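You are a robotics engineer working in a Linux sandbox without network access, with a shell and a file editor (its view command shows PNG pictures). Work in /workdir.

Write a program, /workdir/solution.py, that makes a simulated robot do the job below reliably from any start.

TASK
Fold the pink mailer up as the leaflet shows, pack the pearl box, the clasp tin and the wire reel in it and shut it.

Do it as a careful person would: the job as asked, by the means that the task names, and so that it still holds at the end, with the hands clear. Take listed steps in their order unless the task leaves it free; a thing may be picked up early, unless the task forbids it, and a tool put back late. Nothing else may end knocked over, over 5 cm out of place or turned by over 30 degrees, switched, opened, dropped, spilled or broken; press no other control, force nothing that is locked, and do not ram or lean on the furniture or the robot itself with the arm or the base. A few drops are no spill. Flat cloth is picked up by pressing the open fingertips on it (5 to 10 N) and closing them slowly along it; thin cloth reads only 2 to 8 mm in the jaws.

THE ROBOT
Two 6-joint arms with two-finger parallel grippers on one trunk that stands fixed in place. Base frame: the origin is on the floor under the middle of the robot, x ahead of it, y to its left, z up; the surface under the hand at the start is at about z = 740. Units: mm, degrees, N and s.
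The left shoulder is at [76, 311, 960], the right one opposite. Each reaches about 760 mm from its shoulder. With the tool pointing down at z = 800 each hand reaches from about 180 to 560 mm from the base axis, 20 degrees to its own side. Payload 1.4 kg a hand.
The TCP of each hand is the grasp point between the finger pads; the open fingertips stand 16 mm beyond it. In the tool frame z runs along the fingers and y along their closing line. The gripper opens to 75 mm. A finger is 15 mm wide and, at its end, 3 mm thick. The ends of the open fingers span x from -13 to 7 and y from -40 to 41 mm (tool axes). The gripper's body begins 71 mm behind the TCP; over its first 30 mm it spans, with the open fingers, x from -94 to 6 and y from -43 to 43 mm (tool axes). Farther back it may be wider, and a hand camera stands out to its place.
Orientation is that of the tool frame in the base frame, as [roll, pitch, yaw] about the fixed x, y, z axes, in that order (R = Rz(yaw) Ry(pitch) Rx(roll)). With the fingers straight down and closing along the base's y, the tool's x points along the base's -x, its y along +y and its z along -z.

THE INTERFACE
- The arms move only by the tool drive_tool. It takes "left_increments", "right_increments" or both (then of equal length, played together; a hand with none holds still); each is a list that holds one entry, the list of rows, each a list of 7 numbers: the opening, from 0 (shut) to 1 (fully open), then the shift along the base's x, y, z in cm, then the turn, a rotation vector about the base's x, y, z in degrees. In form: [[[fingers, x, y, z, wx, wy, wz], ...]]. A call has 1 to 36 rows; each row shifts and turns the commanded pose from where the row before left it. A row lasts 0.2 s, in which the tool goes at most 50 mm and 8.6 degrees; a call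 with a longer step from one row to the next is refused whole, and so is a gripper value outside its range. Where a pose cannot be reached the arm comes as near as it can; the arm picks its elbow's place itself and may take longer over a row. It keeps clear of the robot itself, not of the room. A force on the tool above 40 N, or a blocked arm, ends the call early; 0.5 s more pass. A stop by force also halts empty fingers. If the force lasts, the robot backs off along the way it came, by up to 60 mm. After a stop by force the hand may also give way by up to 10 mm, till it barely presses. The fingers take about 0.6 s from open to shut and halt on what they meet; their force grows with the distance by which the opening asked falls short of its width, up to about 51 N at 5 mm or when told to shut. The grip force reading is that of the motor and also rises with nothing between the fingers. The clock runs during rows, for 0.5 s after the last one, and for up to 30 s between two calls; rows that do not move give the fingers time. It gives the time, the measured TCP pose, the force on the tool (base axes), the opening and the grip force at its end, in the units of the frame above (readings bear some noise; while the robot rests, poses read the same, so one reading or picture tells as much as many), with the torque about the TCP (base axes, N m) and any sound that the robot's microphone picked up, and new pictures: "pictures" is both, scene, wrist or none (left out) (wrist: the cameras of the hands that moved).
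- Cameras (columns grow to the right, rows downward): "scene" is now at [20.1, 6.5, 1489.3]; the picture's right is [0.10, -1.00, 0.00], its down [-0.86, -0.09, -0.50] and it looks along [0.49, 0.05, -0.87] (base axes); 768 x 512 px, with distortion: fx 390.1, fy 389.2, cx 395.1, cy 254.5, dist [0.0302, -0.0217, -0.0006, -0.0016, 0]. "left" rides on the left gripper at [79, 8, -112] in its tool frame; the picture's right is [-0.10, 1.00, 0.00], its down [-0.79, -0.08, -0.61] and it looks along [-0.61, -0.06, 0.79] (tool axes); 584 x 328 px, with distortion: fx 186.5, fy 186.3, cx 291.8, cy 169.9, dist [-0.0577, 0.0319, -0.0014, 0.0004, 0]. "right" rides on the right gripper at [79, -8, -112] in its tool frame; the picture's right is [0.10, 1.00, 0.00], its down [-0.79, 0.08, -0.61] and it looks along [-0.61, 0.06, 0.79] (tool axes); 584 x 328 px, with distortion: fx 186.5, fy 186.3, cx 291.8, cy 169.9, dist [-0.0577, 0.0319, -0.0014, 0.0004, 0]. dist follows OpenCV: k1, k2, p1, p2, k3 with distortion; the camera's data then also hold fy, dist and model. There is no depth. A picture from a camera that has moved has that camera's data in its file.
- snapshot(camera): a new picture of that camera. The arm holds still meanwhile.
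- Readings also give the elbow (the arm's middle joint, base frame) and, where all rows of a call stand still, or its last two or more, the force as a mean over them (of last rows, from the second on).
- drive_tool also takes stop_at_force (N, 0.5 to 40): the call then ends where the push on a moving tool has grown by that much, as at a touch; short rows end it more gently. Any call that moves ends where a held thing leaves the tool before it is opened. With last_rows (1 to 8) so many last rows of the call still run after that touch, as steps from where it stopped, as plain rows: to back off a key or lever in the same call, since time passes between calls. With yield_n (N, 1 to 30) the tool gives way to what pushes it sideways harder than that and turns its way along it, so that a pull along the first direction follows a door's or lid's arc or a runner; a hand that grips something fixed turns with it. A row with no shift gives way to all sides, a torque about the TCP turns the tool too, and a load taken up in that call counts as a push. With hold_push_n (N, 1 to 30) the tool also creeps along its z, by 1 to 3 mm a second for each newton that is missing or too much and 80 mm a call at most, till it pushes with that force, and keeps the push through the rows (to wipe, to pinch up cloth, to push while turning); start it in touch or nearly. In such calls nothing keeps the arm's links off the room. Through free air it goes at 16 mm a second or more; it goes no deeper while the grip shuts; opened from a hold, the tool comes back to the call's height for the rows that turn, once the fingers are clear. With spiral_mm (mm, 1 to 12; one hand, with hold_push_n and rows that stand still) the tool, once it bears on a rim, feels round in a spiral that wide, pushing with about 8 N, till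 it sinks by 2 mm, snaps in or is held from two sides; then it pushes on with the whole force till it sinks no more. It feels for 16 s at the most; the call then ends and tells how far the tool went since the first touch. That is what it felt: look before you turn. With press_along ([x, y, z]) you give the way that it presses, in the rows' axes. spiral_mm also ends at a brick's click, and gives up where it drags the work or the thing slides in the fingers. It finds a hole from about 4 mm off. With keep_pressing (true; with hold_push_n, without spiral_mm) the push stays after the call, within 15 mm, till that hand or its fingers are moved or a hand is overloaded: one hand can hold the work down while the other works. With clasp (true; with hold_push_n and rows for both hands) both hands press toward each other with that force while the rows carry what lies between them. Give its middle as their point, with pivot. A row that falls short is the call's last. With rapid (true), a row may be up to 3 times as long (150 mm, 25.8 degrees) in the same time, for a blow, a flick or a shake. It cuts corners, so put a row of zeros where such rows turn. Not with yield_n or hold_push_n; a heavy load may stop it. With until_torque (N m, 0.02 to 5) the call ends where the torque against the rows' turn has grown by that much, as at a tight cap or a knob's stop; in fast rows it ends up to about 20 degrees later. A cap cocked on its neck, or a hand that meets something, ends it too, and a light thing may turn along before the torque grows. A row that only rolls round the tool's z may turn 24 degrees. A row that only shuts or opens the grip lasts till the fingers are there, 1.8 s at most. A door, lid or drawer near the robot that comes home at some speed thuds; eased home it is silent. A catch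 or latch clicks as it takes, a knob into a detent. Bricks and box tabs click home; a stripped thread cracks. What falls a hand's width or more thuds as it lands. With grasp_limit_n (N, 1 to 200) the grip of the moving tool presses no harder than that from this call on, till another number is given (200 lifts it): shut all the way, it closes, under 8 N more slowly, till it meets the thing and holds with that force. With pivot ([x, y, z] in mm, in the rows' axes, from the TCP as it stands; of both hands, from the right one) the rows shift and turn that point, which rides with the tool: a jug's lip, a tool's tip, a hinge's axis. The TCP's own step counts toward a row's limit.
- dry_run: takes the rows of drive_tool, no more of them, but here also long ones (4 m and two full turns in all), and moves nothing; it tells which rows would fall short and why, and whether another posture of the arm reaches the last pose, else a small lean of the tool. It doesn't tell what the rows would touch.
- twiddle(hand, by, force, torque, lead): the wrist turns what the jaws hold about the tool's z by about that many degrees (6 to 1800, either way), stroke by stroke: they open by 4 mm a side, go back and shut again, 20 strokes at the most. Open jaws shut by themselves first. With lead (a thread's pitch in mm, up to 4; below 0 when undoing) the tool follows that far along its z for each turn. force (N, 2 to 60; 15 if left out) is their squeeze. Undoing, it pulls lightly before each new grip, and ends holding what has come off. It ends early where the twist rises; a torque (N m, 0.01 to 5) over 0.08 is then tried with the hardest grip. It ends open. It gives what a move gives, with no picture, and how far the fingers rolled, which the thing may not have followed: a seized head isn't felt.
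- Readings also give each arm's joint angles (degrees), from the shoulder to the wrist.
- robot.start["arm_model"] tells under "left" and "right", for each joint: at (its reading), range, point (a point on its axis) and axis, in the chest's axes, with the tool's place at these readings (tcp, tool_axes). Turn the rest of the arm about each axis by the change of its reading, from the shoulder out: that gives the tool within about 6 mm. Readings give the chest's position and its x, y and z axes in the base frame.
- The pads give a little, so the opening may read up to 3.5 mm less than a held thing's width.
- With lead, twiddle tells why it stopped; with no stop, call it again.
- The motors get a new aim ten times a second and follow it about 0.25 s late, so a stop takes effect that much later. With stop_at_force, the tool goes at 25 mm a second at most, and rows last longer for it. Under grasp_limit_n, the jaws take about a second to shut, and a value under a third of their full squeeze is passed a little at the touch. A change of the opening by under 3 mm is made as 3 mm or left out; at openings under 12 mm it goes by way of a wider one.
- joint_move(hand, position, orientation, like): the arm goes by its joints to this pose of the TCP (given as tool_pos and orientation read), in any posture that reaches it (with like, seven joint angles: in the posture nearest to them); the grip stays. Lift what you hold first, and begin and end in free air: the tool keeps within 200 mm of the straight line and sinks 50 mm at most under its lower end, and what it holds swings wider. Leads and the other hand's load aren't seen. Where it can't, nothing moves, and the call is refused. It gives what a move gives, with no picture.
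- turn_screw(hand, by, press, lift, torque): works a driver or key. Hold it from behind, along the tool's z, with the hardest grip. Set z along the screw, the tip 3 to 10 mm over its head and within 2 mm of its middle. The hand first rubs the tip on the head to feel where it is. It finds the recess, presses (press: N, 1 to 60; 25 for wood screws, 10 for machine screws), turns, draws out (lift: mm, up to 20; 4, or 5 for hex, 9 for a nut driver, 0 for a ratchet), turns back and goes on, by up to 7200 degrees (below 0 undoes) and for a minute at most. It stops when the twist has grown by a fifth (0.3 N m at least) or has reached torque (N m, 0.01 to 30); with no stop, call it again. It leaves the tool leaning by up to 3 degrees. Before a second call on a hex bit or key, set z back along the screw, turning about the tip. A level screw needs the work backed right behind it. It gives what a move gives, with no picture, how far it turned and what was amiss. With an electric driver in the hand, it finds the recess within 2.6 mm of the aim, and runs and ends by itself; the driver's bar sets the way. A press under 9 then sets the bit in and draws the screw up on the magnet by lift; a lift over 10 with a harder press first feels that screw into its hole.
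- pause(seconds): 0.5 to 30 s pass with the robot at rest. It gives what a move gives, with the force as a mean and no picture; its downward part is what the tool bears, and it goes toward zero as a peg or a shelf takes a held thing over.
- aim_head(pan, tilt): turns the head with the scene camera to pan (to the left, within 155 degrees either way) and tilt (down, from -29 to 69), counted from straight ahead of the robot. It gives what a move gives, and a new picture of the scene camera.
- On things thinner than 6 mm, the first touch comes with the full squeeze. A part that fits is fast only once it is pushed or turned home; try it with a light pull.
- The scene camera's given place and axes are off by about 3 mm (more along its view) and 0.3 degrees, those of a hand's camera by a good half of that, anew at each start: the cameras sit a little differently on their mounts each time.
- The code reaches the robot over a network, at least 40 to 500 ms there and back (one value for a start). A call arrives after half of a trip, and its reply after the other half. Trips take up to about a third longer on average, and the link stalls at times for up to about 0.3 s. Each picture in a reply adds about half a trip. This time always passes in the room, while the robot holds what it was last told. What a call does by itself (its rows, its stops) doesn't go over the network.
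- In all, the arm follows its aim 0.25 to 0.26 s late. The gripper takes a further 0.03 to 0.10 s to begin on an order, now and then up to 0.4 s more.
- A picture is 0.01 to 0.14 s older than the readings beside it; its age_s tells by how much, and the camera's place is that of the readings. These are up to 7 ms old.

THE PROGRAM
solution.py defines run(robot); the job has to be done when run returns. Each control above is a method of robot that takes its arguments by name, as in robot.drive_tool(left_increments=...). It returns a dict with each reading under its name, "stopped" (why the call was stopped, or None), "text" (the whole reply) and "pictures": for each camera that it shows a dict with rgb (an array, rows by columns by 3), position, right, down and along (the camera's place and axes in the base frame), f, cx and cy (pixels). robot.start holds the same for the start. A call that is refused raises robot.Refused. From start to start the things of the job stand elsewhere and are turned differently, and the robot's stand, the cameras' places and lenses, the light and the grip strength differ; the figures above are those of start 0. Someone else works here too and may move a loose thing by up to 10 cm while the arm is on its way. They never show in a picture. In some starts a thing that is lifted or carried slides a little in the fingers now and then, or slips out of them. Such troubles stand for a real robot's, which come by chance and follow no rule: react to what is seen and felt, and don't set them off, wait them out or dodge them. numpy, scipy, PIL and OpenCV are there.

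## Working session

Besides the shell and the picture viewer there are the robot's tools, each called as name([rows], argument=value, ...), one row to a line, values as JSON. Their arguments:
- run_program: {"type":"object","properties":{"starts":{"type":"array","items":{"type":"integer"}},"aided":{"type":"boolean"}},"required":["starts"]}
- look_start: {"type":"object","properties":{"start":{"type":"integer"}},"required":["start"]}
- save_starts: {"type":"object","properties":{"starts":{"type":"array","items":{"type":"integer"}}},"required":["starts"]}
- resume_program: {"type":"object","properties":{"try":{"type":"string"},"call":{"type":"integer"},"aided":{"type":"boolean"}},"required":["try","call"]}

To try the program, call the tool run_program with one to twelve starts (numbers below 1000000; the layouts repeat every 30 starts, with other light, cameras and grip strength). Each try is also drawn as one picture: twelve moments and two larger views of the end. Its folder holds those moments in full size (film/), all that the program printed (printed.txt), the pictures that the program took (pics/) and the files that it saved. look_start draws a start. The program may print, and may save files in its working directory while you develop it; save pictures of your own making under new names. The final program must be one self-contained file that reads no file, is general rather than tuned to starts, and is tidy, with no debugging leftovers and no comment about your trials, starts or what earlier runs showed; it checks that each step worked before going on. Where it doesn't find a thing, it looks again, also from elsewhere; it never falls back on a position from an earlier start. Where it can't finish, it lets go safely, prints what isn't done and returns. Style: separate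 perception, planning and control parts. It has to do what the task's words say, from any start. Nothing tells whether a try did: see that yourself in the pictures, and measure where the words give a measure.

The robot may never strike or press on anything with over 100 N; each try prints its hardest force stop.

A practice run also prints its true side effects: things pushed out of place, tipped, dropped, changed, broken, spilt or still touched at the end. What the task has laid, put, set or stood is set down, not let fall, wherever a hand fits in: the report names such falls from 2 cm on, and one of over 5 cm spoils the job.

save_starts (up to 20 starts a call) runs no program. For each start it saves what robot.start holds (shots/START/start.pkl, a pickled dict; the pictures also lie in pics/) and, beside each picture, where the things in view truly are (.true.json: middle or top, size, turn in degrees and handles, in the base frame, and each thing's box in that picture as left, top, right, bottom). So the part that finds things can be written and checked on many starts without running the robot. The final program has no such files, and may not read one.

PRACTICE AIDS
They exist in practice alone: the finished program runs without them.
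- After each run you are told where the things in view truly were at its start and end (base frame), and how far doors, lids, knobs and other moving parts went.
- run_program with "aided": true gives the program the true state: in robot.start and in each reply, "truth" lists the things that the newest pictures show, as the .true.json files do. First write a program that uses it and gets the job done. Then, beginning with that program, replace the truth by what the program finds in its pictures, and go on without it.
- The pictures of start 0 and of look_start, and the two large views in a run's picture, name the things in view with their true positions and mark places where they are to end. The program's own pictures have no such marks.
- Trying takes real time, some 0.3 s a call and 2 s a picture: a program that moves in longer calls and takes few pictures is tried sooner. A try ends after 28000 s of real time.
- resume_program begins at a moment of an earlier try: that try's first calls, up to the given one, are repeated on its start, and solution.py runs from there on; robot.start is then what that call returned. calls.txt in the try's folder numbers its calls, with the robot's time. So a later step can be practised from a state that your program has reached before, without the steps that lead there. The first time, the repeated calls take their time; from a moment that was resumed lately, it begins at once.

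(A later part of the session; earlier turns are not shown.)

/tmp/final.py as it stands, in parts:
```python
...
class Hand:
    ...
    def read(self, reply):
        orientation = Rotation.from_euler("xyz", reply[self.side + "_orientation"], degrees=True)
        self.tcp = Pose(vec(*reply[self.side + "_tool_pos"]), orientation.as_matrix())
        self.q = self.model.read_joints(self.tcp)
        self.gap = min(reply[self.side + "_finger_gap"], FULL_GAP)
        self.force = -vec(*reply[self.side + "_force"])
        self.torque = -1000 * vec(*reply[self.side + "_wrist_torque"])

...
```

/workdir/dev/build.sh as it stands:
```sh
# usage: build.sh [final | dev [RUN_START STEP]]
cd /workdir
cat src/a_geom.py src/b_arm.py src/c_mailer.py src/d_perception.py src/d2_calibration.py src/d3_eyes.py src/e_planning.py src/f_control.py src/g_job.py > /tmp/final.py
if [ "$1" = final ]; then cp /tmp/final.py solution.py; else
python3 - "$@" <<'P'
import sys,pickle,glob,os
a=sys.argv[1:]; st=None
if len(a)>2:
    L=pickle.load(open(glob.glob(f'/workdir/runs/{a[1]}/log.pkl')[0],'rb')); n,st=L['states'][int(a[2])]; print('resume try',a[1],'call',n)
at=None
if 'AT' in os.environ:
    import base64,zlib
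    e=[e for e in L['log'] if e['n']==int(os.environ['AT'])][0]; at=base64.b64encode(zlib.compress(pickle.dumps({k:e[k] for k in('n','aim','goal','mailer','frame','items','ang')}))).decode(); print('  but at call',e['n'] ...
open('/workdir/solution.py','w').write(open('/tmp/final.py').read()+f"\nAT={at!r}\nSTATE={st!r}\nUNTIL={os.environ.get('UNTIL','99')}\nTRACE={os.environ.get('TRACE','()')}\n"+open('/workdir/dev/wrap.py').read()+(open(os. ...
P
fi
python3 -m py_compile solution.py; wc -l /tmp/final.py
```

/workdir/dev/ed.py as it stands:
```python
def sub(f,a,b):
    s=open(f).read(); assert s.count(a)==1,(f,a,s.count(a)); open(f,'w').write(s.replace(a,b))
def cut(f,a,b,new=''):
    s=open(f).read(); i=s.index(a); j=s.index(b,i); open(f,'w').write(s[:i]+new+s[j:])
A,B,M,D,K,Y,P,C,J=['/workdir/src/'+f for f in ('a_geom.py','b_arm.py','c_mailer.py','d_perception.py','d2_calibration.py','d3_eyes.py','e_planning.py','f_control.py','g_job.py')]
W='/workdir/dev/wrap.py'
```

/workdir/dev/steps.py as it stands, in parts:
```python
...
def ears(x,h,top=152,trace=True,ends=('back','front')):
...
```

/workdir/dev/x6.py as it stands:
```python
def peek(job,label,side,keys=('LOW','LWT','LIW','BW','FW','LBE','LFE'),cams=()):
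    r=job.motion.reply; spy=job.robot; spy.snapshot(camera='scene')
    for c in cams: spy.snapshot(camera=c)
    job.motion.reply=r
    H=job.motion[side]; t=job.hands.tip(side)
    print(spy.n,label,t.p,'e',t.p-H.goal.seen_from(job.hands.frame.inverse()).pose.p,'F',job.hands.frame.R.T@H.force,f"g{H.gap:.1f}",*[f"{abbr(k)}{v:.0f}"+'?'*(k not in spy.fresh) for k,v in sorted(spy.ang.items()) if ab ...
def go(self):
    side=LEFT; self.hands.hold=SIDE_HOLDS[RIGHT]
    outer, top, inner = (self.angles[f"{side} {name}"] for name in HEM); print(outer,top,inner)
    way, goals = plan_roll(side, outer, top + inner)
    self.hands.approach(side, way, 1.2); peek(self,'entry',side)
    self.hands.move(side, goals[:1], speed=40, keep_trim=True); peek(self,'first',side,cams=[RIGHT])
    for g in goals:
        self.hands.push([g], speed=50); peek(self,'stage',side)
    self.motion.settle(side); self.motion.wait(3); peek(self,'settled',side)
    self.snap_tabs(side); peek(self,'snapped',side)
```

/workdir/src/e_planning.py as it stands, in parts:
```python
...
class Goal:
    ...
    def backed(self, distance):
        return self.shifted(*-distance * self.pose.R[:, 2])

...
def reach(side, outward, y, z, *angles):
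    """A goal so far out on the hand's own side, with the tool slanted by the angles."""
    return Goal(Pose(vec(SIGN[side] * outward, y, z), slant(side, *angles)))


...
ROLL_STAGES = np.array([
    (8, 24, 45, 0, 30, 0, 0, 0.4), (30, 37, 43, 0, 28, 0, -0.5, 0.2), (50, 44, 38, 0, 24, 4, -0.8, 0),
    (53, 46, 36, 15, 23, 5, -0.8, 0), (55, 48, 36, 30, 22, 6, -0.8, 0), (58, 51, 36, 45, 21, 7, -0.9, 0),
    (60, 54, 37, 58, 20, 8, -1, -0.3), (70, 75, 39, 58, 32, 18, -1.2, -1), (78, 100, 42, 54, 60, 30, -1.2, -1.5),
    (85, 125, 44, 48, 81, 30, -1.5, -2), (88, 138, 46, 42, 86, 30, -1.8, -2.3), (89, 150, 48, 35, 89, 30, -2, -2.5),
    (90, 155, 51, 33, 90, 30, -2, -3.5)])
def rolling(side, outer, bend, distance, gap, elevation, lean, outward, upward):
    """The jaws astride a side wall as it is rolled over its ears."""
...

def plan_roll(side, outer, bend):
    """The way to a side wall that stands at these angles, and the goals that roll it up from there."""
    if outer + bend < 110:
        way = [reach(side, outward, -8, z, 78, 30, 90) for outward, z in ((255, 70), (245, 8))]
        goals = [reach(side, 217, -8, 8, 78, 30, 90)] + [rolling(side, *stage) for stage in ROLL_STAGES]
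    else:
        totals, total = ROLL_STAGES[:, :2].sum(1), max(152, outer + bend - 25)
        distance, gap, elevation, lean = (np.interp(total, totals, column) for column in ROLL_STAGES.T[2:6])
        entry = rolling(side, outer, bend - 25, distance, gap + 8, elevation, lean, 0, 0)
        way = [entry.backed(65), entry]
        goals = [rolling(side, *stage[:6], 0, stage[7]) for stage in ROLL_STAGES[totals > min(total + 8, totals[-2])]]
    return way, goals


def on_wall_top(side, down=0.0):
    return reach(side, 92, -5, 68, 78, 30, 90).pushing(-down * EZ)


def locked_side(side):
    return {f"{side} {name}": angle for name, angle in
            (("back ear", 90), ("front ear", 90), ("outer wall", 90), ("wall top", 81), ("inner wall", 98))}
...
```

resume_program(try="119_start46", call=562, aided=true)

```text
start 46: the program ran to its end; ended at 1135 s after 14 calls; force stops 0; side effects: mailer is still touched; mailer left side is still touched; mailer left roll is still touched; mailer left inner is still touched; picture: runs/125_start46/film.png
truly, at the start (base frame, mm): pink mailer middle [535.0, 64.0, 741.0], turned 75.0 degrees; pearl box middle [430.0, 474.0, 748.0], turned 97.0 degrees; pink mailer inside top [531.0, 65.0, 743.0], turned 75.0 degrees; clasp tin middle [644.0, 459.0, 748.0], turned 14.0 degrees; wire reel middle [543.0, -274.0, 748.0], turned -130.0 degrees; pink mailer left lid wing middle [337.0, 2.0, 741.0], turned to 0.0 degrees (shut 90.0, open 0.0); pink mailer right lid wing middle [394.0, 215.0, 741.0], turned to 0.0 degrees (shut 90.0, open 0.0); pink mailer left back ear middle [420.0, -30.0, 741.0], turned to 0.0 degrees (shut 90.0, open 0.0); pink mailer right back ear middle [482.0, 202.0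, 741.0], turned to 0.0 degrees (shut 90.0, open 0.0); pink mailer tuck flap middle [286.0, 130.0, 741.0], turned to -0.0 degrees (shut 90.0, open 0.0); pink mailer lid middle [366.0, 109.0, 741.0], turned to -0.0 degrees (shut 90.0, open 0.0); pink mailer left wall top middle [492.0, -96.0, 741.0], turned to 0.0 degrees (shut 90.0, open 0.0); pink mailer left inner wall middle [483.0, -129.0, 741.0], turned to 0.0 degrees (shut 90.0, open 0.0); pink mailer back wall middle [449.0, 86.0, 741.0], turned to -0.0 degrees (shut 90.0, open 0.0); pink mailer left outer wall middle [501.0, -62.0, 741.0], turned to -0.0 degrees (shut 90.0, open 0.0); pink mailer right wall top middle [577.0, 223.0, 741.0], turned to 0.0 degrees (shut 90.0, open 0.0)
truly, at the end (base frame, mm): pink mailer middle [440.0, 1.0, 741.0], turned -90.0 degrees; pearl box middle [430.0, 474.0, 748.0], turned 97.0 degrees; pink mailer inside top [444.0, 1.0, 743.0], turned -90.0 degrees; wire reel middle [563.0, -417.0, 748.0], turned -154.0 degrees; pink mailer left inner wall middle [440.0, 73.0, 802.0], turned to 107.2 degrees (shut 90.0, open 0.0); pink mailer left wall top middle [440.0, 103.0, 808.0], turned to 4.3 degrees (shut 90.0, open 0.0); pink mailer right front ear middle [407.0, -95.0, 773.0], turned to 88.5 degrees (shut 90.0, open 0.0); pink mailer left outer wall middle [440.0, 101.0, 773.0], turned to 86.6 degrees (shut 90.0, open 0.0); pink mailer left front ear middle [407.0, 96.0, 773.0], turned to 89.1 degrees (shut 90.0, open 0.0); pink mailer right back ear middle [471.0, -94.0, 771.0], turned to 89.6 degrees (shut 90.0, open 0.0); pink mailer left back ear middle [481.0, 76.0, 771.0], turned to 143.5 degrees (shut 90.0, open 0.0); pink mailer right outer wall middle [440.0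, -129.0, 742.0], turned to 0.0 degrees (shut 90.0, open 0.0); pink mailer front wall middle [382.0, 1.0, 773.0], turned to 86.6 degrees (shut 90.0, open 0.0); pink mailer left lid wing middle [504.0, 111.0, 859.0], turned to 0.2 degrees (shut 90.0, open 0.0); pink mailer back wall middle [496.0, 1.0, 773.0], turned to 92.0 degrees (shut 90.0, open 0.0); pink mailer right wall top middle [440.0, -164.0, 742.0], turned to 0.5 degrees (shut 90.0, open 0.0)
truly, parts that move: pink mailer left lid wing turns from 90 (shut) to 0 (open) degrees: 0 at the start, 0 to 0.2 on the way, 0.2 at the end; pink mailer right lid wing turns from 90 (shut) to 0 (open) degrees: 0 at the start, -8.5 to 0 on the way, -8.5 at the end; pink mailer left back ear turns from 90 (shut) to 0 (open) degrees: 0 at the start, 0 to 143.6 on the way, 143.5 at the end; pink mailer right back ear turns from 90 (shut) to 0 (open) degrees: 0 at the start, 0 to 89.6 on the way, 89.6 at the end; pink mailer tuck flap turns from 90 (shut) to 0 (open) degrees: -0 at the start, -0 to -0 on the way, -0 at the end; pink mailer lid turns from 90 (shut) to 0 (open) degrees: -0 at the start, -12.2 to -0 on the way, -12.2 at the end; pink mailer left wall top turns from 90 (shut) to 0 (open) degrees: 0 at the start, 0 to 35.7 on the way, 4.3 at the end; pink mailer left inner wall turns from 90 (shut) to 0 (open) degrees: 0 at the start, 0 to 107.2 on the way, 107.2 at the end
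51.83186842559039 35.21598638274048 74.76480347350652
568 entry [-126.   -2.   59.] e [ 2. -0. -2.] F [ 0. -1.  0.] g65.1 BW80 FW87 LBE86 LFE86 LIW72 LOW50 LWT34
571 first [-92.  -4.  56.] e [-3. -2. -3.] F [ 1. -1. -1.] g54.3 BW82 FW87 LBE112 LFE87 LIW78 LOW70 LWT36
573 stage [-92.  -4.  56.] e [-4. -1. -4.] F [-1.  1. -2.] g54.3 BW82 FW87 LBE112 LFE87 LIW78 LOW71 LWT36
575 stage [-81.  -3.  57.] e [ 1.  3. 13.] F [  4.   5. -10.] g48.6 BW92 FW87 LBE144 LFE89 LIW82 LOW83 LWT31
 setback 576 go the card does not give way
FAILED step 7 576 Setback('the card does not give way')
calls 576 t 1135 cpu 0
```

```bash
cd /workdir && python3 - <<'E'
exec(open('/workdir/dev/ed.py').read())
cut(P,"def plan_roll(side, outer, bend):","def on_wall_top",'''def plan_roll(side, outer, bend):
    """The way to a side wall that stands at these angles, and the goals that roll it up from there.

    A wall that has been bent before is raised first, so that its inner half passes over the ears.
    """
    if outer + bend < 110:
        way = [reach(side, outward, -8, z, 78, 30, 90) for outward, z in ((255, 70), (245, 8))]
        return way, [reach(side, 217, -8, 8, 78, 30, 90)] + [rolling(side, *stage) for stage in ROLL_STAGES]

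    def astride(outer, bend, wider=0.0):
        totals = ROLL_STAGES[:, :2].sum(1)
        distance, gap, *slope, _, upward = (np.interp(max(152, outer + bend), totals, c) for c in ROLL_STAGES.T[2:])
        return rolling(side, outer, bend, distance, gap + wider, *slope, 0, upward * (bend > loose))

    loose = min(bend - 25, 130)
    entry = astride(outer, loose, 8)
    return [entry.backed(65), entry], [astride(88, angle) for angle in np.linspace(loose, 155, 6)]


''')
E
AT=562 EXP=dev/x6.py sh dev/build.sh dev 119_start46 7
```

```text
resume try 119_start46 call 459
  but at call 562
2275 /tmp/final.py
```

resume_program(try="119_start46", call=562, aided=true)

```text
start 46: the program ran to its end; ended at 1193 s after 51 calls; force stops 0; side effects: mailer is still touched; mailer left inner is still touched; picture: runs/126_start46/film.png
truly, at the start (base frame, mm): pink mailer middle [535.0, 64.0, 741.0], turned 75.0 degrees; pearl box middle [430.0, 474.0, 748.0], turned 97.0 degrees; pink mailer inside top [531.0, 65.0, 743.0], turned 75.0 degrees; clasp tin middle [644.0, 459.0, 748.0], turned 14.0 degrees; wire reel middle [543.0, -274.0, 748.0], turned -130.0 degrees; pink mailer left lid wing middle [337.0, 2.0, 741.0], turned to 0.0 degrees (shut 90.0, open 0.0); pink mailer right lid wing middle [394.0, 215.0, 741.0], turned to 0.0 degrees (shut 90.0, open 0.0); pink mailer left back ear middle [420.0, -30.0, 741.0], turned to 0.0 degrees (shut 90.0, open 0.0); pink mailer right back ear middle [482.0, 202.0, 741.0], turned to 0.0 degrees (shut 90.0, open 0.0); pink mailer tuck flap middle [286.0, 130.0, 741.0], turned to -0.0 degrees (shut 90.0, open 0.0); pink mailer lid middle [366.0, 109.0, 741.0], turned to -0.0 degrees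 (shut 90.0, open 0.0); pink mailer left wall top middle [492.0, -96.0, 741.0], turned to 0.0 degrees (shut 90.0, open 0.0); pink mailer left inner wall middle [483.0, -129.0, 741.0], turned to 0.0 degrees (shut 90.0, open 0.0); pink mailer back wall middle [449.0, 86.0, 741.0], turned to -0.0 degrees (shut 90.0, open 0.0); pink mailer left outer wall middle [501.0, -62.0, 741.0], turned to -0.0 degrees (shut 90.0, open 0.0); pink mailer right wall top middle [577.0, 223.0, 741.0], turned to 0.0 degrees (shut 90.0, open 0.0)
truly, at the end (base frame, mm): pink mailer middle [439.0, 2.0, 741.0], turned -89.0 degrees; pearl box middle [430.0, 474.0, 748.0], turned 97.0 degrees; pink mailer inside top [443.0, 2.0, 743.0], turned -89.0 degrees; wire reel middle [563.0, -417.0, 748.0], turned -154.0 degrees; pink mailer left outer wall middle [437.0, 101.0, 773.0], turned to 89.4 degrees (shut 90.0, open 0.0); pink mailer left inner wall middle [438.0, 87.0, 779.0], turned to 112.9 degrees (shut 90.0, open 0.0); pink mailer left front ear middle [404.0, 97.0, 773.0], turned to 89.4 degrees (shut 90.0, open 0.0); pink mailer left wall top middle [437.0, 98.0, 807.0], turned to 51.5 degrees (shut 90.0, open 0.0); pink mailer right front ear middle [407.0, -94.0, 773.0], turned to 88.4 degrees (shut 90.0, open 0.0); pink mailer right back ear middle [476.0, -92.0, 774.0], turned to 89.6 degrees (shut 90.0, open 0.0); pink mailer right outer wall middle [441.0, -128.0, 742.0], turned to 0.8 degrees (shut 90.0, open 0.0); pink mailer front wall middle [381.0, 1.0, 773.0], turned to 86.4 degrees (shut 90.0, open 0.0); pink mailer back wall middle [499.0, 3.0, 773.0], turned to 83.1 degrees (shut 90.0, open 0.0); pink mailer right wall top middle [442.0, -163.0, 742.0], turned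 to 0.4 degrees (shut 90.0, open 0.0); pink mailer left lid wing middle [519.0, 114.0, 856.0], turned to 0.2 degrees (shut 90.0, open 0.0); pink mailer right inner wall middle [442.0, -195.0, 753.0], turned to 18.3 degrees (shut 90.0, open 0.0)
truly, parts that move: pink mailer left lid wing turns from 90 (shut) to 0 (open) degrees: 0 at the start, 0 to 0.2 on the way, 0.2 at the end; pink mailer right lid wing turns from 90 (shut) to 0 (open) degrees: 0 at the start, -8.5 to 0 on the way, -8.5 at the end; pink mailer left back ear turns from 90 (shut) to 0 (open) degrees: 0 at the start, 0 to 105.6 on the way, 89.4 at the end; pink mailer right back ear turns from 90 (shut) to 0 (open) degrees: 0 at the start, 0 to 89.6 on the way, 89.6 at the end; pink mailer tuck flap turns from 90 (shut) to 0 (open) degrees: -0 at the start, -0 to -0 on the way, -0 at the end; pink mailer lid turns from 90 (shut) to 0 (open) degrees: -0 at the start, -12.2 to -0 on the way, -12.2 at the end; pink mailer left wall top turns from 90 (shut) to 0 (open) degrees: 0 at the start, 0 to 61.5 on the way, 51.5 at the end; pink mailer left inner wall turns from 90 (shut) to 0 (open) degrees: 0 at the start, 0 to 122.2 on the way, 112.9 at the end
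51.83186842559039 35.21598638274048 74.76480347350652
568 entry [-128.   -1.   61.] e [0. 1. 0.] F [ 0. -3.  3.] g65.1 BW80 FW87 LBE86 LFE86 LIW72 LOW50 LWT34
571 first [-84.  -2.  59.] e [-6.  0. -3.] F [ 1. -0.  1.] g54.3 BW80 FW86 LBE87 LFE88 LIW72 LOW81 LWT34
573 stage [-83.  -2.  59.] e [-6.  0. -3.] F [ 1.  1. -0.] g54.3 BW80 FW86 LBE88 LFE88 LIW72 LOW82 LWT34
575 stage [-82.  -4.  49.] e [-5. -0. -7.] F [ 1. -0. -1.] g51.3 BW81 FW86 LBE92 LFE88 LIW80 LOW82 LWT37
577 stage [-79.  -4.  48.] e [-1.  1. -1.] F [ 1.  1. -2.] g48.3 BW82 FW86 LBE101 LFE89 LIW88 LOW87 LWT31
579 stage [-77.  -4.  46.] e [3. 3. 5.] F [ 4.  3. -6.] g44.7 BW83 FW86 LBE106 LFE90 LIW95 LOW90 LWT27
581 stage [-84. -11.  24.] e [-2. -4. -8.] F [-1.  1. -0.] g40.8 BW83 FW86 LBE89 LFE89 LIW103 LOW88 LWT46
583 stage [-91. -14.  10.] e [ -4.  -6. -12.] F [ 1.  1. -1.] g33.9 BW83 FW86 LBE89 LFE89 LIW111 LOW89 LWT50
588 settled [-86. -10.  23.] e [ 0. -2.  1.] F [-2.  1.  0.] g33.9 BW83 FW86 LBE89 LFE89 LIW107 LOW88 LWT47
613 snapped [-94.  -7.  19.] e [1. 1. 2.] F [-3. -4.  2.] g30.3 BW83 FW86 LBE89 LFE89 LIW113 LOW89 LWT52
DONE calls 613 t 1192 cpu 0
```

```bash
cd /workdir && sh dev/build.sh dev
```

```text
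2275 /tmp/final.py
```

run_program(starts=[4,5,7,10,11,12], aided=true)

```text
start 4: the program ran to its end; ended at 1088 s after 477 calls; force stops 5, the hardest at 40 N; side effects: none; picture: runs/127_start4/film.png
truly, at the start (base frame, mm): pink mailer middle [412.0, 240.0, 741.0], turned -83.0 degrees; pearl box middle [485.0, 560.0, 748.0], turned 31.0 degrees; pink mailer inside top [416.0, 240.0, 743.0], turned -83.0 degrees; clasp tin middle [618.0, 470.0, 748.0], turned 13.0 degrees; wire reel middle [597.0, -83.0, 748.0], turned -99.0 degrees; pink mailer left front ear middle [313.0, 349.0, 741.0], turned to -0.0 degrees (shut 90.0, open 0.0); pink mailer right front ear middle [340.0, 111.0, 741.0], turned to -0.0 degrees (shut 90.0, open 0.0); pink mailer front wall middle [325.0, 230.0, 741.0], turned to 0.0 degrees (shut 90.0, open 0.0); pink mailer left outer wall middle [397.0, 369.0, 741.0], turned to -0.0 degrees (shut 90.0, open 0.0); pink mailer left wall top middle [393.0, 404.0, 741.0], turned to 0.0 degrees (shut 90.0, open 0.0); pink mailer left inner wall middle [389.0, 438.0, 741.0], turned to 0.0 degrees (shut 90.0, open 0.0); pink mailer right wall top middle [431.0, 76.0, 741.0], turned to 0.0 degrees (shut 90.0, open 0.0); pink mailer right inner wall middle [435.0, 42.0, 741.0], turned to 0.0 degrees (shut 90.0, open 0.0); pink mailer right outer wall middle [427.0, 111.0, 741.0], turned to -0.0 degrees (shut 90.0, open 0.0); pink mailer left back ear middle [485.0, 369.0, 741.0], turned to 0.0 degrees (shut 90.0, open 0.0); pink mailer back wall middle [500.0, 250.0, 741.0], turned to -0.0 degrees (shut 90.0, open 0.0)
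truly, at the end (base frame, mm): pink mailer middle [437.0, -5.0, 741.0], turned -91.0 degrees; pearl box middle [485.0, 560.0, 748.0], turned 31.0 degrees; pink mailer inside top [441.0, -5.0, 743.0], turned -91.0 degrees; clasp tin middle [556.0, 490.0, 748.0], turned 19.0 degrees; wire reel middle [557.0, -408.0, 748.0], turned -145.0 degrees; pink mailer right front ear middle [365.0, -123.0, 769.0], turned to -15.0 degrees (shut 90.0, open 0.0); pink mailer right lid wing middle [527.0, -116.0, 852.0], turned to -8.6 degrees (shut 90.0, open 0.0); pink mailer right inner wall middle [434.0, -202.0, 752.0], turned to 19.1 degrees (shut 90.0, open 0.0); pink mailer left lid wing middle [527.0, 104.0, 853.0], turned to -1.0 degrees (shut 90.0, open 0.0); pink mailer left inner wall middle [439.0, 193.0, 752.0], turned to 19.4 degrees (shut 90.0, open 0.0); pink mailer left front ear middle [397.0, 99.0, 776.0], turned to 70.5 degrees (shut 90.0, open 0.0); pink mailer right wall top middle [434.0, -170.0, 742.0], turned to 0.5 degrees (shut 90.0, open 0.0); pink mailer left wall top middle [439.0, 160.0, 742.0], turned to 0.1 degrees (shut 90.0, open 0.0); pink mailer right outer wall middle [435.0, -135.0, 742.0], turned to 0.1 degrees (shut 90.0, open 0.0); pink mailer left outer wall middle [438.0, 125.0, 742.0], turned to 0.1 degrees (shut 90.0, open 0.0); pink mailer right back ear middle [508.0, -122.0, 770.0], turned to -31.5 degrees (shut 90.0, open 0.0)
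truly, parts that move: pink mailer left front ear turns from 90 (shut) to 0 (open) degrees: -0 at the start, -31.7 to 168.8 on the way, 70.5 at the end; pink mailer right front ear turns from 90 (shut) to 0 (open) degrees: -0 at the start, -31.7 to -0 on the way, -15 at the end; pink mailer front wall turns from 90 (shut) to 0 (open) degrees: 0 at the start, 0 to 147.9 on the way, 76.5 at the end; pink mailer left outer wall turns from 90 (shut) to 0 (open) degrees: -0 at the start, -0.2 to 0.2 on the way, 0.1 at the end; pink mailer left wall top turns from 90 (shut) to 0 (open) degrees: 0 at the start, -0.3 to 0.7 on the way, 0.1 at the end; pink mailer left inner wall turns from 90 (shut) to 0 (open) degrees: 0 at the start, -0.2 to 43 on the way, 19.4 at the end; pink mailer right wall top turns from 90 (shut) to 0 (open) degrees: 0 at the start, -0.5 to 4.2 on the way, 0.5 at the end; pink mailer right inner wall turns from 90 (shut) to 0 (open) degrees: 0 at the start, 0 to 43.1 on the way, 19.1 at the end
 setback 26 pick the item has been moved
 ! 48 drag stopped in row 19 (right hand): the force on the tool passed its limit at 40 N (the readings are from after th
 setback 48 drag stopped in row 19 (right hand): the force on the tool passed
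 ! 90 seat_pinch stopped in row 2 (right hand): the force on the tool passed its limit at 40 N (the readings are from after the
 setback 90 seat_pinch stopped in row 2 (right hand): the force on the tool passed 
 redo 96 front wall stays flat FW -1/1
 ! 106 seat_pinch stopped in row 2 (right hand): the force on the tool passed its limit at 40 N (the readings are from after the
 setback 106 seat_pinch stopped in row 2 (right hand): the force on the tool passed 
 redo 112 front wall stays flat FW -1/1
 redo 126 front wall stays flat FW 19/18
 ! 279 drag stopped in row 6 (right hand): the force on the tool passed its limit at 40 N (the readings are from after the
 setback 279 drag stopped in row 6 (right hand): the force on the tool passed 
 ! 293 drag stopped in row 6 (right hand): the force on the tool passed its limit at 40 N (the readings are from after the
 setback 293 drag stopped in row 6 (right hand): the force on the tool passed 
 redo 425 left ears do not stay in LBE -46/-43 LFE 91/90 BW 86/84 FW 79/79 lid -25/-21
 redo 452 left ears do not stay in LBE -47/-44 LFE 89/73 BW 86/84 FW 72/72 lid -24/-22
 redo 477 left ears do not stay in LBE -47/-45 LFE 86/70 BW 86/84 FW 76/77 lid -24/-22
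 redo 477 left ears do not stay in LBE -47/-45 LFE 86/70 BW 86/84 FW 76/77 lid -24/-22
FAILED step 6 477 Failure('the left ears do not stay in')
calls 477 t 1086 cpu 51

start 5: the program ran to its end; ended at 883 s after 429 calls; force stops 0; side effects: none; picture: runs/127_start5/film.png
truly, at the start (base frame, mm): pink mailer middle [428.0, 72.0, 741.0], turned -102.0 degrees; pearl box middle [369.0, 349.0, 748.0], turned -110.0 degrees; pink mailer inside top [432.0, 71.0, 743.0], turned -102.0 degrees; clasp tin middle [556.0, 449.0, 748.0], turned 139.0 degrees; wire reel middle [525.0, -235.0, 748.0], turned 157.0 degrees; pink mailer right front ear middle [317.0, -26.0, 741.0], turned to -0.0 degrees (shut 90.0, open 0.0); pink mailer right outer wall middle [400.0, -55.0, 741.0], turned to -0.0 degrees (shut 90.0, open 0.0); pink mailer right wall top middle [392.0, -89.0, 741.0], turned to 0.0 degrees (shut 90.0, open 0.0); pink mailer right inner wall middle [385.0, -122.0, 741.0], turned to 0.0 degrees (shut 90.0, open 0.0); pink mailer front wall middle [342.0, 91.0, 741.0], turned to 0.0 degrees (shut 90.0, open 0.0); pink mailer left front ear middle [369.0, 208.0, 741.0], turned to -0.0 degrees (shut 90.0, open 0.0); pink mailer right back ear middle [487.0, -63.0, 741.0], turned to 0.0 degrees (shut 90.0, open 0.0); pink mailer left outer wall middle [456.0, 199.0, 741.0], turned to -0.0 degrees (shut 90.0, open 0.0); pink mailer left wall top middle [463.0, 233.0, 741.0], turned to 0.0 degrees (shut 90.0, open 0.0); pink mailer left inner wall middle [470.0, 267.0, 741.0], turned to 0.0 degrees (shut 90.0, open 0.0); pink mailer back wall middle [514.0, 53.0, 741.0], turned to -0.0 degrees (shut 90.0, open 0.0)
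truly, at the end (base frame, mm): pink mailer middle [445.0, -1.0, 741.0], turned -90.0 degrees; pearl box middle [365.0, 441.0, 748.0], turned -155.0 degrees; pink mailer inside top [449.0, -1.0, 743.0], turned -90.0 degrees; clasp tin middle [556.0, 449.0, 748.0], turned 139.0 degrees; wire reel middle [562.0, -404.0, 748.0], turned 132.0 degrees; pink mailer right lid wing middle [534.0, -111.0, 853.0], turned to -6.7 degrees (shut 90.0, open 0.0); pink mailer left lid wing middle [532.0, 109.0, 854.0], turned to 0.1 degrees (shut 90.0, open 0.0); pink mailer left front ear middle [399.0, 102.0, 778.0], turned to 71.9 degrees (shut 90.0, open 0.0); pink mailer right front ear middle [373.0, -120.0, 768.0], turned to -8.1 degrees (shut 90.0, open 0.0); pink mailer left inner wall middle [445.0, 197.0, 752.0], turned to 20.0 degrees (shut 90.0, open 0.0); pink mailer right inner wall middle [444.0, -198.0, 751.0], turned to 16.6 degrees (shut 90.0, open 0.0); pink mailer left wall top middle [445.0, 164.0, 742.0], turned to 0.1 degrees (shut 90.0, open 0.0); pink mailer right wall top middle [444.0, -166.0, 742.0], turned to 0.5 degrees (shut 90.0, open 0.0); pink mailer right outer wall middle [444.0, -131.0, 742.0], turned to 0.3 degrees (shut 90.0, open 0.0); pink mailer left outer wall middle [445.0, 129.0, 742.0], turned to 0.0 degrees (shut 90.0, open 0.0); pink mailer right back ear middle [517.0, -117.0, 770.0], turned to -32.8 degrees (shut 90.0, open 0.0)
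truly, parts that move: pink mailer right front ear turns from 90 (shut) to 0 (open) degrees: -0 at the start, -20.4 to -0 on the way, -8.1 at the end; pink mailer right outer wall turns from 90 (shut) to 0 (open) degrees: -0 at the start, -0.1 to 0.5 on the way, 0.3 at the end; pink mailer right wall top turns from 90 (shut) to 0 (open) degrees: 0 at the start, -0.3 to 1.7 on the way, 0.5 at the end; pink mailer right inner wall turns from 90 (shut) to 0 (open) degrees: 0 at the start, 0 to 38.5 on the way, 16.6 at the end; pink mailer front wall turns from 90 (shut) to 0 (open) degrees: 0 at the start, 0 to 143.8 on the way, 68.4 at the end; pink mailer left front ear turns from 90 (shut) to 0 (open) degrees: -0 at the start, -20.4 to 166.5 on the way, 71.9 at the end; pink mailer right back ear turns from 90 (shut) to 0 (open) degrees: 0 at the start, -72.8 to 1.7 on the way, -32.8 at the end; pink mailer left outer wall turns from 90 (shut) to 0 (open) degrees: -0 at the start, -0.1 to 0.2 on the way, 0 at the end
 redo 72 front wall stays flat FW 19/18
 redo 217 back wall does not stay up BW 86/85 lid -13/-12 LBE -20/-17 RBE -13/-13 RLW -7/-9 FW 26/26
 redo 377 left ears do not stay in LBE -45/-42 LFE 98/72 BW 86/84 FW 68/68 lid -24/-20
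 redo 401 left ears do not stay in LBE -45/-44 LFE 106/72 BW 86/84 FW 70/71 lid -23/-20
 redo 429 left ears do not stay in LBE -46/-44 LFE 97/72 BW 86/84 FW 68/68 lid -23/-20
 redo 429 left ears do not stay in LBE -46/-44 LFE 97/72 BW 86/84 FW 68/68 lid -23/-20
FAILED step 6 429 Failure('the left ears do not stay in')
calls 429 t 882 cpu 49

start 7: the program ran to its end; ended at 960 s after 399 calls; force stops 0; side effects: none; picture: runs/127_start7/film.png
truly, at the start (base frame, mm): pink mailer middle [490.0, 75.0, 741.0], turned -165.0 degrees; pearl box middle [447.0, 506.0, 748.0], turned 77.0 degrees; pink mailer inside top [491.0, 71.0, 743.0], turned -165.0 degrees; clasp tin middle [643.0, 252.0, 748.0], turned 59.0 degrees; wire reel middle [436.0, -293.0, 748.0], turned 53.0 degrees; pink mailer right inner wall middle [297.0, 25.0, 741.0], turned to -0.0 degrees (shut 90.0, open 0.0); pink mailer right wall top middle [330.0, 33.0, 741.0], turned to -0.0 degrees (shut 90.0, open 0.0); pink mailer right outer wall middle [364.0, 42.0, 741.0], turned to -0.0 degrees (shut 90.0, open 0.0); pink mailer right back ear middle [396.0, -39.0, 741.0], turned to 0.0 degrees (shut 90.0, open 0.0); pink mailer right lid wing middle [428.0, -122.0, 741.0], turned to 0.0 degrees (shut 90.0, open 0.0); pink mailer right front ear middle [352.0, 129.0, 741.0], turned to -0.0 degrees (shut 90.0, open 0.0); pink mailer back wall middle [512.0, -10.0, 741.0], turned to -0.0 degrees (shut 90.0, open 0.0); pink mailer front wall middle [468.0, 160.0, 741.0], turned to 0.0 degrees (shut 90.0, open 0.0); pink mailer lid middle [534.0, -93.0, 741.0], turned to -0.0 degrees (shut 90.0, open 0.0); pink mailer tuck flap middle [555.0, -174.0, 741.0], turned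 to -0.0 degrees (shut 90.0, open 0.0); pink mailer left front ear middle [584.0, 190.0, 741.0], turned to -0.0 degrees (shut 90.0, open 0.0)
truly, at the end (base frame, mm): pink mailer middle [449.0, -9.0, 741.0], turned -88.0 degrees; pearl box middle [447.0, 506.0, 748.0], turned 77.0 degrees; pink mailer inside top [453.0, -9.0, 743.0], turned -88.0 degrees; clasp tin middle [537.0, 442.0, 748.0], turned 80.0 degrees; wire reel middle [443.0, -441.0, 748.0], turned 32.0 degrees; pink mailer right front ear middle [386.0, -130.0, 770.0], turned to -10.2 degrees (shut 90.0, open 0.0); pink mailer left lid wing middle [531.0, 104.0, 855.0], turned to 0.2 degrees (shut 90.0, open 0.0); pink mailer left inner wall middle [443.0, 188.0, 752.0], turned to 20.0 degrees (shut 90.0, open 0.0); pink mailer right lid wing middle [541.0, -116.0, 853.0], turned to -9.6 degrees (shut 90.0, open 0.0); pink mailer right inner wall middle [455.0, -206.0, 752.0], turned to 19.5 degrees (shut 90.0, open 0.0); pink mailer left front ear middle [407.0, 92.0, 776.0], turned to 72.9 degrees (shut 90.0, open 0.0); pink mailer right wall top middle [454.0, -174.0, 742.0], turned to 0.4 degrees (shut 90.0, open 0.0); pink mailer left wall top middle [444.0, 156.0, 742.0], turned to 0.3 degrees (shut 90.0, open 0.0); pink mailer right outer wall middle [453.0, -139.0, 742.0], turned to 0.0 degrees (shut 90.0, open 0.0); pink mailer left outer wall middle [445.0, 121.0, 742.0], turned to 0.0 degrees (shut 90.0, open 0.0); pink mailer right back ear middle [528.0, -121.0, 770.0], turned to -40.6 degrees (shut 90.0, open 0.0)
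truly, parts that move: pink mailer right inner wall turns from 90 (shut) to 0 (open) degrees: -0 at the start, -0 to 43.1 on the way, 19.5 at the end; pink mailer right wall top turns from 90 (shut) to 0 (open) degrees: -0 at the start, -0.4 to 0.6 on the way, 0.4 at the end; pink mailer right outer wall turns from 90 (shut) to 0 (open) degrees: -0 at the start, -0.1 to 0.7 on the way, 0 at the end; pink mailer right back ear turns from 90 (shut) to 0 (open) degrees: 0 at the start, -72.3 to 1.3 on the way, -40.6 at the end; pink mailer right lid wing turns from 90 (shut) to 0 (open) degrees: 0 at the start, -16.3 to 44.7 on the way, -9.6 at the end; pink mailer right front ear turns from 90 (shut) to 0 (open) degrees: -0 at the start, -23.7 to 0.1 on the way, -10.2 at the end; pink mailer back wall turns from 90 (shut) to 0 (open) degrees: -0 at the start, -0.1 to 160.5 on the way, 83.9 at the end; pink mailer front wall turns from 90 (shut) to 0 (open) degrees: 0 at the start, 0 to 145 on the way, 79.3 at the end
 redo 80 front wall stays flat FW 20/20
 ! 207 tip_back_wall the left forearm leant on something, up to 4 N
 ! 208 tip_back_wall the left forearm leant on something, up to 4 N
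 ! 209 tip_back_wall the left forearm leant on something, up to 13 N
 ! 210 finish the left forearm leant on something, up to 10 N
 ! 211 finish the left forearm leant on something, up to 9 N
 redo 352 left ears do not stay in LBE -45/-44 LFE 91/92 BW 87/84 FW 78/78 lid -22/-18
 redo 376 left ears do not stay in LBE -46/-44 LFE 88/73 BW 86/84 FW 79/79 lid -22/-18
 redo 399 left ears do not stay in LBE -45/-44 LFE 85/73 BW 86/84 FW 80/79 lid -22/-18
 redo 399 left ears do not stay in LBE -45/-44 LFE 85/73 BW 86/84 FW 80/79 lid -22/-18
FAILED step 6 399 Failure('the left ears do not stay in')
calls 399 t 957 cpu 51

start 10: the program ran to its end; ended at 1341 s after 664 calls; force stops 0; side effects: none; picture: runs/127_start10/film.png
truly, at the start (base frame, mm): pink mailer middle [480.0, -68.0, 741.0], turned 39.0 degrees; pearl box middle [454.0, 230.0, 748.0], turned -20.0 degrees; pink mailer inside top [478.0, -65.0, 743.0], turned 39.0 degrees; clasp tin middle [325.0, 265.0, 748.0], turned 69.0 degrees; wire reel middle [497.0, -289.0, 748.0], turned 167.0 degrees; pink mailer left back ear middle [333.0, -76.0, 741.0], turned to 0.0 degrees (shut 90.0, open 0.0); pink mailer left wall top middle [352.0, -171.0, 741.0], turned to 0.0 degrees (shut 90.0, open 0.0); pink mailer left inner wall middle [325.0, -193.0, 741.0], turned to 0.0 degrees (shut 90.0, open 0.0); pink mailer left outer wall middle [379.0, -150.0, 741.0], turned to -0.0 degrees (shut 90.0, open 0.0); pink mailer left lid wing middle [285.0, -1.0, 741.0], turned to 0.0 degrees (shut 90.0, open 0.0); pink mailer left front ear middle [441.0, -211.0, 741.0], turned to -0.0 degrees (shut 90.0, open 0.0); pink mailer back wall middle [425.0, 1.0, 741.0], turned to -0.0 degrees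 (shut 90.0, open 0.0); pink mailer tuck flap middle [319.0, 132.0, 741.0], turned to -0.0 degrees (shut 90.0, open 0.0); pink mailer lid middle [371.0, 68.0, 741.0], turned to -0.0 degrees (shut 90.0, open 0.0); pink mailer front wall middle [535.0, -137.0, 741.0], turned to 0.0 degrees (shut 90.0, open 0.0); pink mailer right lid wing middle [457.0, 137.0, 741.0], turned to 0.0 degrees (shut 90.0, open 0.0)
truly, at the end (base frame, mm): pink mailer middle [431.0, 0.0, 741.0], turned -90.0 degrees; pearl box middle [433.0, 1.0, 751.0], turned 0.0 degrees; pink mailer inside top [435.0, 0.0, 743.0], turned -90.0 degrees; clasp tin middle [435.0, 57.0, 751.0], turned -12.0 degrees; wire reel middle [435.0, -54.0, 751.0], turned -109.0 degrees; pink mailer left lid wing middle [508.0, 111.0, 856.0], turned to 0.1 degrees (shut 90.0, open 0.0); pink mailer right lid wing middle [514.0, -109.0, 854.0], turned to -13.6 degrees (shut 90.0, open 0.0); pink mailer right wall top middle [432.0, -95.0, 805.0], turned to 81.9 degrees (shut 90.0, open 0.0); pink mailer left wall top middle [431.0, 96.0, 805.0], turned to 81.6 degrees (shut 90.0, open 0.0); pink mailer right outer wall middle [432.0, -98.0, 773.0], turned to 89.6 degrees (shut 90.0, open 0.0); pink mailer left outer wall middle [431.0, 99.0, 773.0], turned to 89.6 degrees (shut 90.0, open 0.0); pink mailer right inner wall middle [432.0, -91.0, 774.0], turned to 97.4 degrees (shut 90.0, open 0.0); pink mailer left inner wall middle [431.0, 92.0, 775.0], turned to 97.7 degrees (shut 90.0, open 0.0); pink mailer lid middle [508.0, 1.0, 856.0], turned to -20.4 degrees (shut 90.0, open 0.0); pink mailer tuck flap middle [538.0, 1.0, 933.0], turned to -0.9 degrees (shut 90.0, open 0.0); pink mailer front wall middle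 [375.0, 0.0, 773.0], turned to 90.2 degrees (shut 90.0, open 0.0)
truly, parts that move: pink mailer left back ear turns from 90 (shut) to 0 (open) degrees: 0 at the start, -71.5 to 153.7 on the way, 89.5 at the end; pink mailer left wall top turns from 90 (shut) to 0 (open) degrees: 0 at the start, -0.5 to 95.2 on the way, 81.6 at the end; pink mailer left inner wall turns from 90 (shut) to 0 (open) degrees: 0 at the start, 0 to 109.7 on the way, 97.7 at the end; pink mailer left outer wall turns from 90 (shut) to 0 (open) degrees: -0 at the start, -0.1 to 90.4 on the way, 89.6 at the end; pink mailer left lid wing turns from 90 (shut) to 0 (open) degrees: 0 at the start, 0 to 0.2 on the way, 0.1 at the end; pink mailer left front ear turns from 90 (shut) to 0 (open) degrees: -0 at the start, -18 to 166 on the way, 89.5 at the end; pink mailer back wall turns from 90 (shut) to 0 (open) degrees: -0 at the start, -0.1 to 159 on the way, 89.5 at the end; pink mailer tuck flap turns from 90 (shut) to 0 (open) degrees: -0 at the start, -1.4 to 0.5 on the way, -0.9 at the end
 redo 109 front wall stays flat FW 2/3
 redo 120 front wall stays flat FW 6/7
 ! 487 snap_tabs stopped in row 4 (left hand): the held thing left the tool; the commanded pose is now the measured one
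 ! 490 snap_tabs heard: click, click
 ! 523 snap_tabs stopped in row 2 (right hand): the held thing left the tool; the commanded pose is now the measured one
 ! 526 snap_tabs heard: click, click
 setback 570 pick the item has been moved
 ! 607 curl_tuck right hand out of reach, approached as far as the arm can: row 1 (row 1: joint 4 at its end (1 is at the shoul
 setback 607 curl_tuck a pose is out of reach
 redo 617 tuck stays straight lid -29/-21 tuck 4/-1
 ! 628 curl_tuck right hand out of reach, approached as far as the arm can: row 3 (row 3: joint 4 at its end (1 is at the shoul
 setback 628 curl_tuck a pose is out of reach
 redo 638 tuck stays straight lid -28/-20 tuck 4/-1
 ! 654 curl_tuck right hand out of reach, approached as far as the arm can: row 2 (row 2: joint 4 at its end (1 is at the shoul
 setback 654 curl_tuck a pose is out of reach
 redo 664 tuck stays straight lid -28/-20 tuck 4/-1
 redo 664 tuck stays straight lid -28/-20 tuck 4/-1
FAILED step 10 664 Failure('the tuck stays straight')
calls 664 t 1340 cpu 67

start 11: the program ran to its end; ended at 883 s after 384 calls; force stops 0; side effects: none; picture: runs/127_start11/film.png
truly, at the start (base frame, mm): pink mailer middle [335.0, -54.0, 741.0], turned -119.0 degrees; pearl box middle [406.0, 259.0, 748.0], turned 15.0 degrees; pink mailer inside top [339.0, -56.0, 743.0], turned -119.0 degrees; clasp tin middle [287.0, 359.0, 748.0], turned -175.0 degrees; wire reel middle [379.0, -328.0, 748.0], turned -107.0 degrees; pink mailer left inner wall middle [431.0, 120.0, 741.0], turned to 0.0 degrees (shut 90.0, open 0.0); pink mailer left wall top middle [414.0, 90.0, 741.0], turned to 0.0 degrees (shut 90.0, open 0.0); pink mailer front wall middle [258.0, -12.0, 741.0],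 turned to 0.0 degrees (shut 90.0, open 0.0); pink mailer left front ear middle [317.0, 92.0, 741.0], turned to -0.0 degrees (shut 90.0, open 0.0); pink mailer right front ear middle [202.0, -118.0, 741.0], turned to -0.0 degrees (shut 90.0, open 0.0); pink mailer left outer wall middle [398.0, 60.0, 741.0], turned to -0.0 degrees (shut 90.0, open 0.0); pink mailer right outer wall middle [273.0, -168.0, 741.0], turned to -0.0 degrees (shut 90.0, open 0.0); pink mailer right wall top middle [256.0, -199.0, 741.0], turned to 0.0 degrees (shut 90.0, open 0.0); pink mailer back wall middle [413.0, -97.0, 741.0], turned to -0.0 degrees (shut 90.0, open 0.0); pink mailer right back ear middle [354.0, -201.0, 741.0], turned to 0.0 degrees (shut 90.0, open 0.0); pink mailer right inner wall middle [240.0, -229.0, 741.0], turned to 0.0 degrees (shut 90.0, open 0.0)
truly, at the end (base frame, mm): pink mailer middle [442.0, -5.0, 741.0], turned -91.0 degrees; pearl box middle [406.0, 434.0, 748.0], turned 22.0 degrees; pink mailer inside top [446.0, -5.0, 743.0], turned -91.0 degrees; clasp tin middle [307.0, 436.0, 748.0], turned 171.0 degrees; wire reel middle [338.0, -441.0, 748.0], turned -120.0 degrees; pink mailer right front ear middle [371.0, -123.0, 769.0], turned to -7.0 degrees (shut 90.0, open 0.0); pink mailer left lid wing middle [532.0, 104.0, 854.0], turned to 0.1 degrees (shut 90.0, open 0.0); pink mailer left front ear middle [400.0, 99.0, 778.0], turned to 70.8 degrees (shut 90.0, open 0.0); pink mailer right inner wall middle [439.0, -202.0, 752.0], turned to 19.4 degrees (shut 90.0, open 0.0); pink mailer left inner wall middle [446.0, 193.0, 752.0], turned to 19.5 degrees (shut 90.0, open 0.0); pink mailer right lid wing middle [533.0, -116.0, 851.0], turned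 to -15.9 degrees (shut 90.0, open 0.0); pink mailer right wall top middle [439.0, -170.0, 742.0], turned to 0.3 degrees (shut 90.0, open 0.0); pink mailer left wall top middle [445.0, 160.0, 742.0], turned to 0.2 degrees (shut 90.0, open 0.0); pink mailer right outer wall middle [440.0, -135.0, 742.0], turned to 0.1 degrees (shut 90.0, open 0.0); pink mailer left outer wall middle [445.0, 125.0, 742.0], turned to 0.0 degrees (shut 90.0, open 0.0); pink mailer right back ear middle [513.0, -122.0, 770.0], turned to -32.3 degrees (shut 90.0, open 0.0)
truly, parts that move: pink mailer left inner wall turns from 90 (shut) to 0 (open) degrees: 0 at the start, 0 to 43.2 on the way, 19.5 at the end; pink mailer left wall top turns from 90 (shut) to 0 (open) degrees: 0 at the start, -0.4 to 2.5 on the way, 0.2 at the end; pink mailer front wall turns from 90 (shut) to 0 (open) degrees: 0 at the start, 0 to 143.2 on the way, 71.3 at the end; pink mailer left front ear turns from 90 (shut) to 0 (open) degrees: -0 at the start, -18.4 to 169.3 on the way, 70.8 at the end; pink mailer right front ear turns from 90 (shut) to 0 (open) degrees: -0 at the start, -18.4 to 0.2 on the way, -7 at the end; pink mailer left outer wall turns from 90 (shut) to 0 (open) degrees: -0 at the start, -0.1 to 0.5 on the way, 0 at the end; pink mailer right outer wall turns from 90 (shut) to 0 (open) degrees: -0 at the start, -0.1 to 0.6 on the way, 0.1 at the end; pink mailer right wall top turns from 90 (shut) to 0 (open) degrees: 0 at the start, -0.1 to 0.8 on the way, 0.3 at the end
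 setback 43 check_grip the item is not in the jaws
 redo 91 front wall stays flat FW 16/16
 redo 336 left ears do not stay in LBE -44/-42 LFE 93/90 BW 86/84 FW 76/76 lid -24/-20
 redo 361 left ears do not stay in LBE -46/-44 LFE 95/71 BW 87/84 FW 69/70 lid -25/-20
 redo 384 left ears do not stay in LBE -47/-44 LFE 94/71 BW 87/84 FW 71/71 lid -25/-20
 redo 384 left ears do not stay in LBE -47/-44 LFE 94/71 BW 87/84 FW 71/71 lid -25/-20
FAILED step 6 384 Failure('the left ears do not stay in')
calls 384 t 881 cpu 50

start 12: the program ran to its end; ended at 923 s after 436 calls; force stops 0; side effects: none; picture: runs/127_start12/film.png
truly, at the start (base frame, mm): pink mailer middle [453.0, 6.0, 741.0], turned -57.0 degrees; pearl box middle [408.0, 301.0, 748.0], turned 171.0 degrees; pink mailer inside top [457.0, 8.0, 743.0], turned -57.0 degrees; clasp tin middle [447.0, 446.0, 748.0], turned 176.0 degrees; wire reel middle [376.0, -349.0, 748.0], turned 133.0 degrees; pink mailer left inner wall middle [345.0, 173.0, 741.0], turned to 0.0 degrees (shut 90.0, open 0.0); pink mailer left wall top middle [363.0, 144.0, 741.0], turned to 0.0 degrees (shut 90.0, open 0.0); pink mailer left outer wall middle [382.0, 115.0, 741.0], turned to -0.0 degrees (shut 90.0, open 0.0); pink mailer left back ear middle [461.0, 154.0, 741.0], turned to 0.0 degrees (shut 90.0, open 0.0); pink mailer left front ear middle [315.0, 59.0, 741.0], turned to -0.0 degrees (shut 90.0, open 0.0); pink mailer left lid wing middle [540.0, 193.0, 741.0], turned to 0.0 degrees (shut 90.0, open 0.0); pink mailer back wall middle [527.0, 54.0, 741.0], turned to -0.0 degrees (shut 90.0, open 0.0); pink mailer front wall middle [380.0, -42.0, 741.0], turned to 0.0 degrees (shut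 90.0, open 0.0); pink mailer lid middle [600.0, 101.0, 741.0], turned to -0.0 degrees (shut 90.0, open 0.0); pink mailer right front ear middle [446.0, -142.0, 741.0], turned to -0.0 degrees (shut 90.0, open 0.0); pink mailer tuck flap middle [669.0, 146.0, 741.0], turned to -0.0 degrees (shut 90.0, open 0.0)
truly, at the end (base frame, mm): pink mailer middle [442.0, -8.0, 741.0], turned -87.0 degrees; pearl box middle [333.0, 436.0, 748.0], turned -154.0 degrees; pink mailer inside top [446.0, -8.0, 743.0], turned -87.0 degrees; clasp tin middle [447.0, 446.0, 748.0], turned 176.0 degrees; wire reel middle [380.0, -440.0, 748.0], turned 118.0 degrees; pink mailer left lid wing middle [520.0, 107.0, 855.0], turned to 0.1 degrees (shut 90.0, open 0.0); pink mailer right front ear middle [376.0, -131.0, 768.0], turned to -12.8 degrees (shut 90.0, open 0.0); pink mailer left inner wall middle [431.0, 189.0, 752.0], turned to 19.5 degrees (shut 90.0, open 0.0); pink mailer left front ear middle [391.0, 93.0, 778.0], turned to 70.0 degrees (shut 90.0, open 0.0); pink mailer right inner wall middle [452.0, -205.0, 753.0], turned to 20.2 degrees (shut 90.0, open 0.0); pink mailer right lid wing middle [538.0, -112.0, 853.0], turned to -15.8 degrees (shut 90.0, open 0.0); pink mailer left wall top middle [433.0, 156.0, 742.0], turned to 0.2 degrees (shut 90.0, open 0.0); pink mailer right wall top middle [451.0, -173.0, 742.0], turned to 0.6 degrees (shut 90.0, open 0.0); pink mailer left outer wall middle [435.0, 122.0, 742.0], turned to 0.0 degrees (shut 90.0, open 0.0); pink mailer right outer wall middle [449.0, -138.0, 742.0], turned to 0.0 degrees (shut 90.0, open 0.0); pink mailer left back ear middle [513.0, 109.0, 770.0], turned to -44.9 degrees (shut 90.0, open 0.0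)
truly, parts that move: pink mailer left inner wall turns from 90 (shut) to 0 (open) degrees: 0 at the start, 0 to 43.5 on the way, 19.5 at the end; pink mailer left wall top turns from 90 (shut) to 0 (open) degrees: 0 at the start, -0.6 to 0.7 on the way, 0.2 at the end; pink mailer left outer wall turns from 90 (shut) to 0 (open) degrees: -0 at the start, -0.3 to 0.3 on the way, 0 at the end; pink mailer left back ear turns from 90 (shut) to 0 (open) degrees: 0 at the start, -79 to 0.1 on the way, -44.9 at the end; pink mailer left front ear turns from 90 (shut) to 0 (open) degrees: -0 at the start, -27.9 to 167 on the way, 70 at the end; pink mailer left lid wing turns from 90 (shut) to 0 (open) degrees: 0 at the start, 0 to 0.1 on the way, 0.1 at the end; pink mailer back wall turns from 90 (shut) to 0 (open) degrees: -0 at the start, -0.1 to 160.8 on the way, 84 at the end; pink mailer front wall turns from 90 (shut) to 0 (open) degrees: 0 at the start, 0 to 147 on the way, 69.9 at the end
 redo 77 front wall stays flat FW 20/20
 ! 212 tip_back_wall the left forearm leant on something, up to 5 N
 ! 215 tip_back_wall the left forearm leant on something, up to 13 N
 ! 216 finish the left forearm leant on something, up to 10 N
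 ! 217 finish the left forearm leant on something, up to 9 N
 redo 379 left ears do not stay in LBE -45/-44 LFE 95/89 BW 86/84 FW 80/80 lid -20/-17
 redo 408 left ears do not stay in LBE -45/-44 LFE 96/70 BW 86/84 FW 70/70 lid -20/-17
 redo 436 left ears do not stay in LBE -46/-45 LFE 96/70 BW 85/84 FW 70/70 lid -18/-17
 redo 436 left ears do not stay in LBE -46/-45 LFE 96/70 BW 85/84 FW 70/70 lid -18/-17
FAILED step 6 436 Failure('the left ears do not stay in')
calls 436 t 922 cpu 48
```

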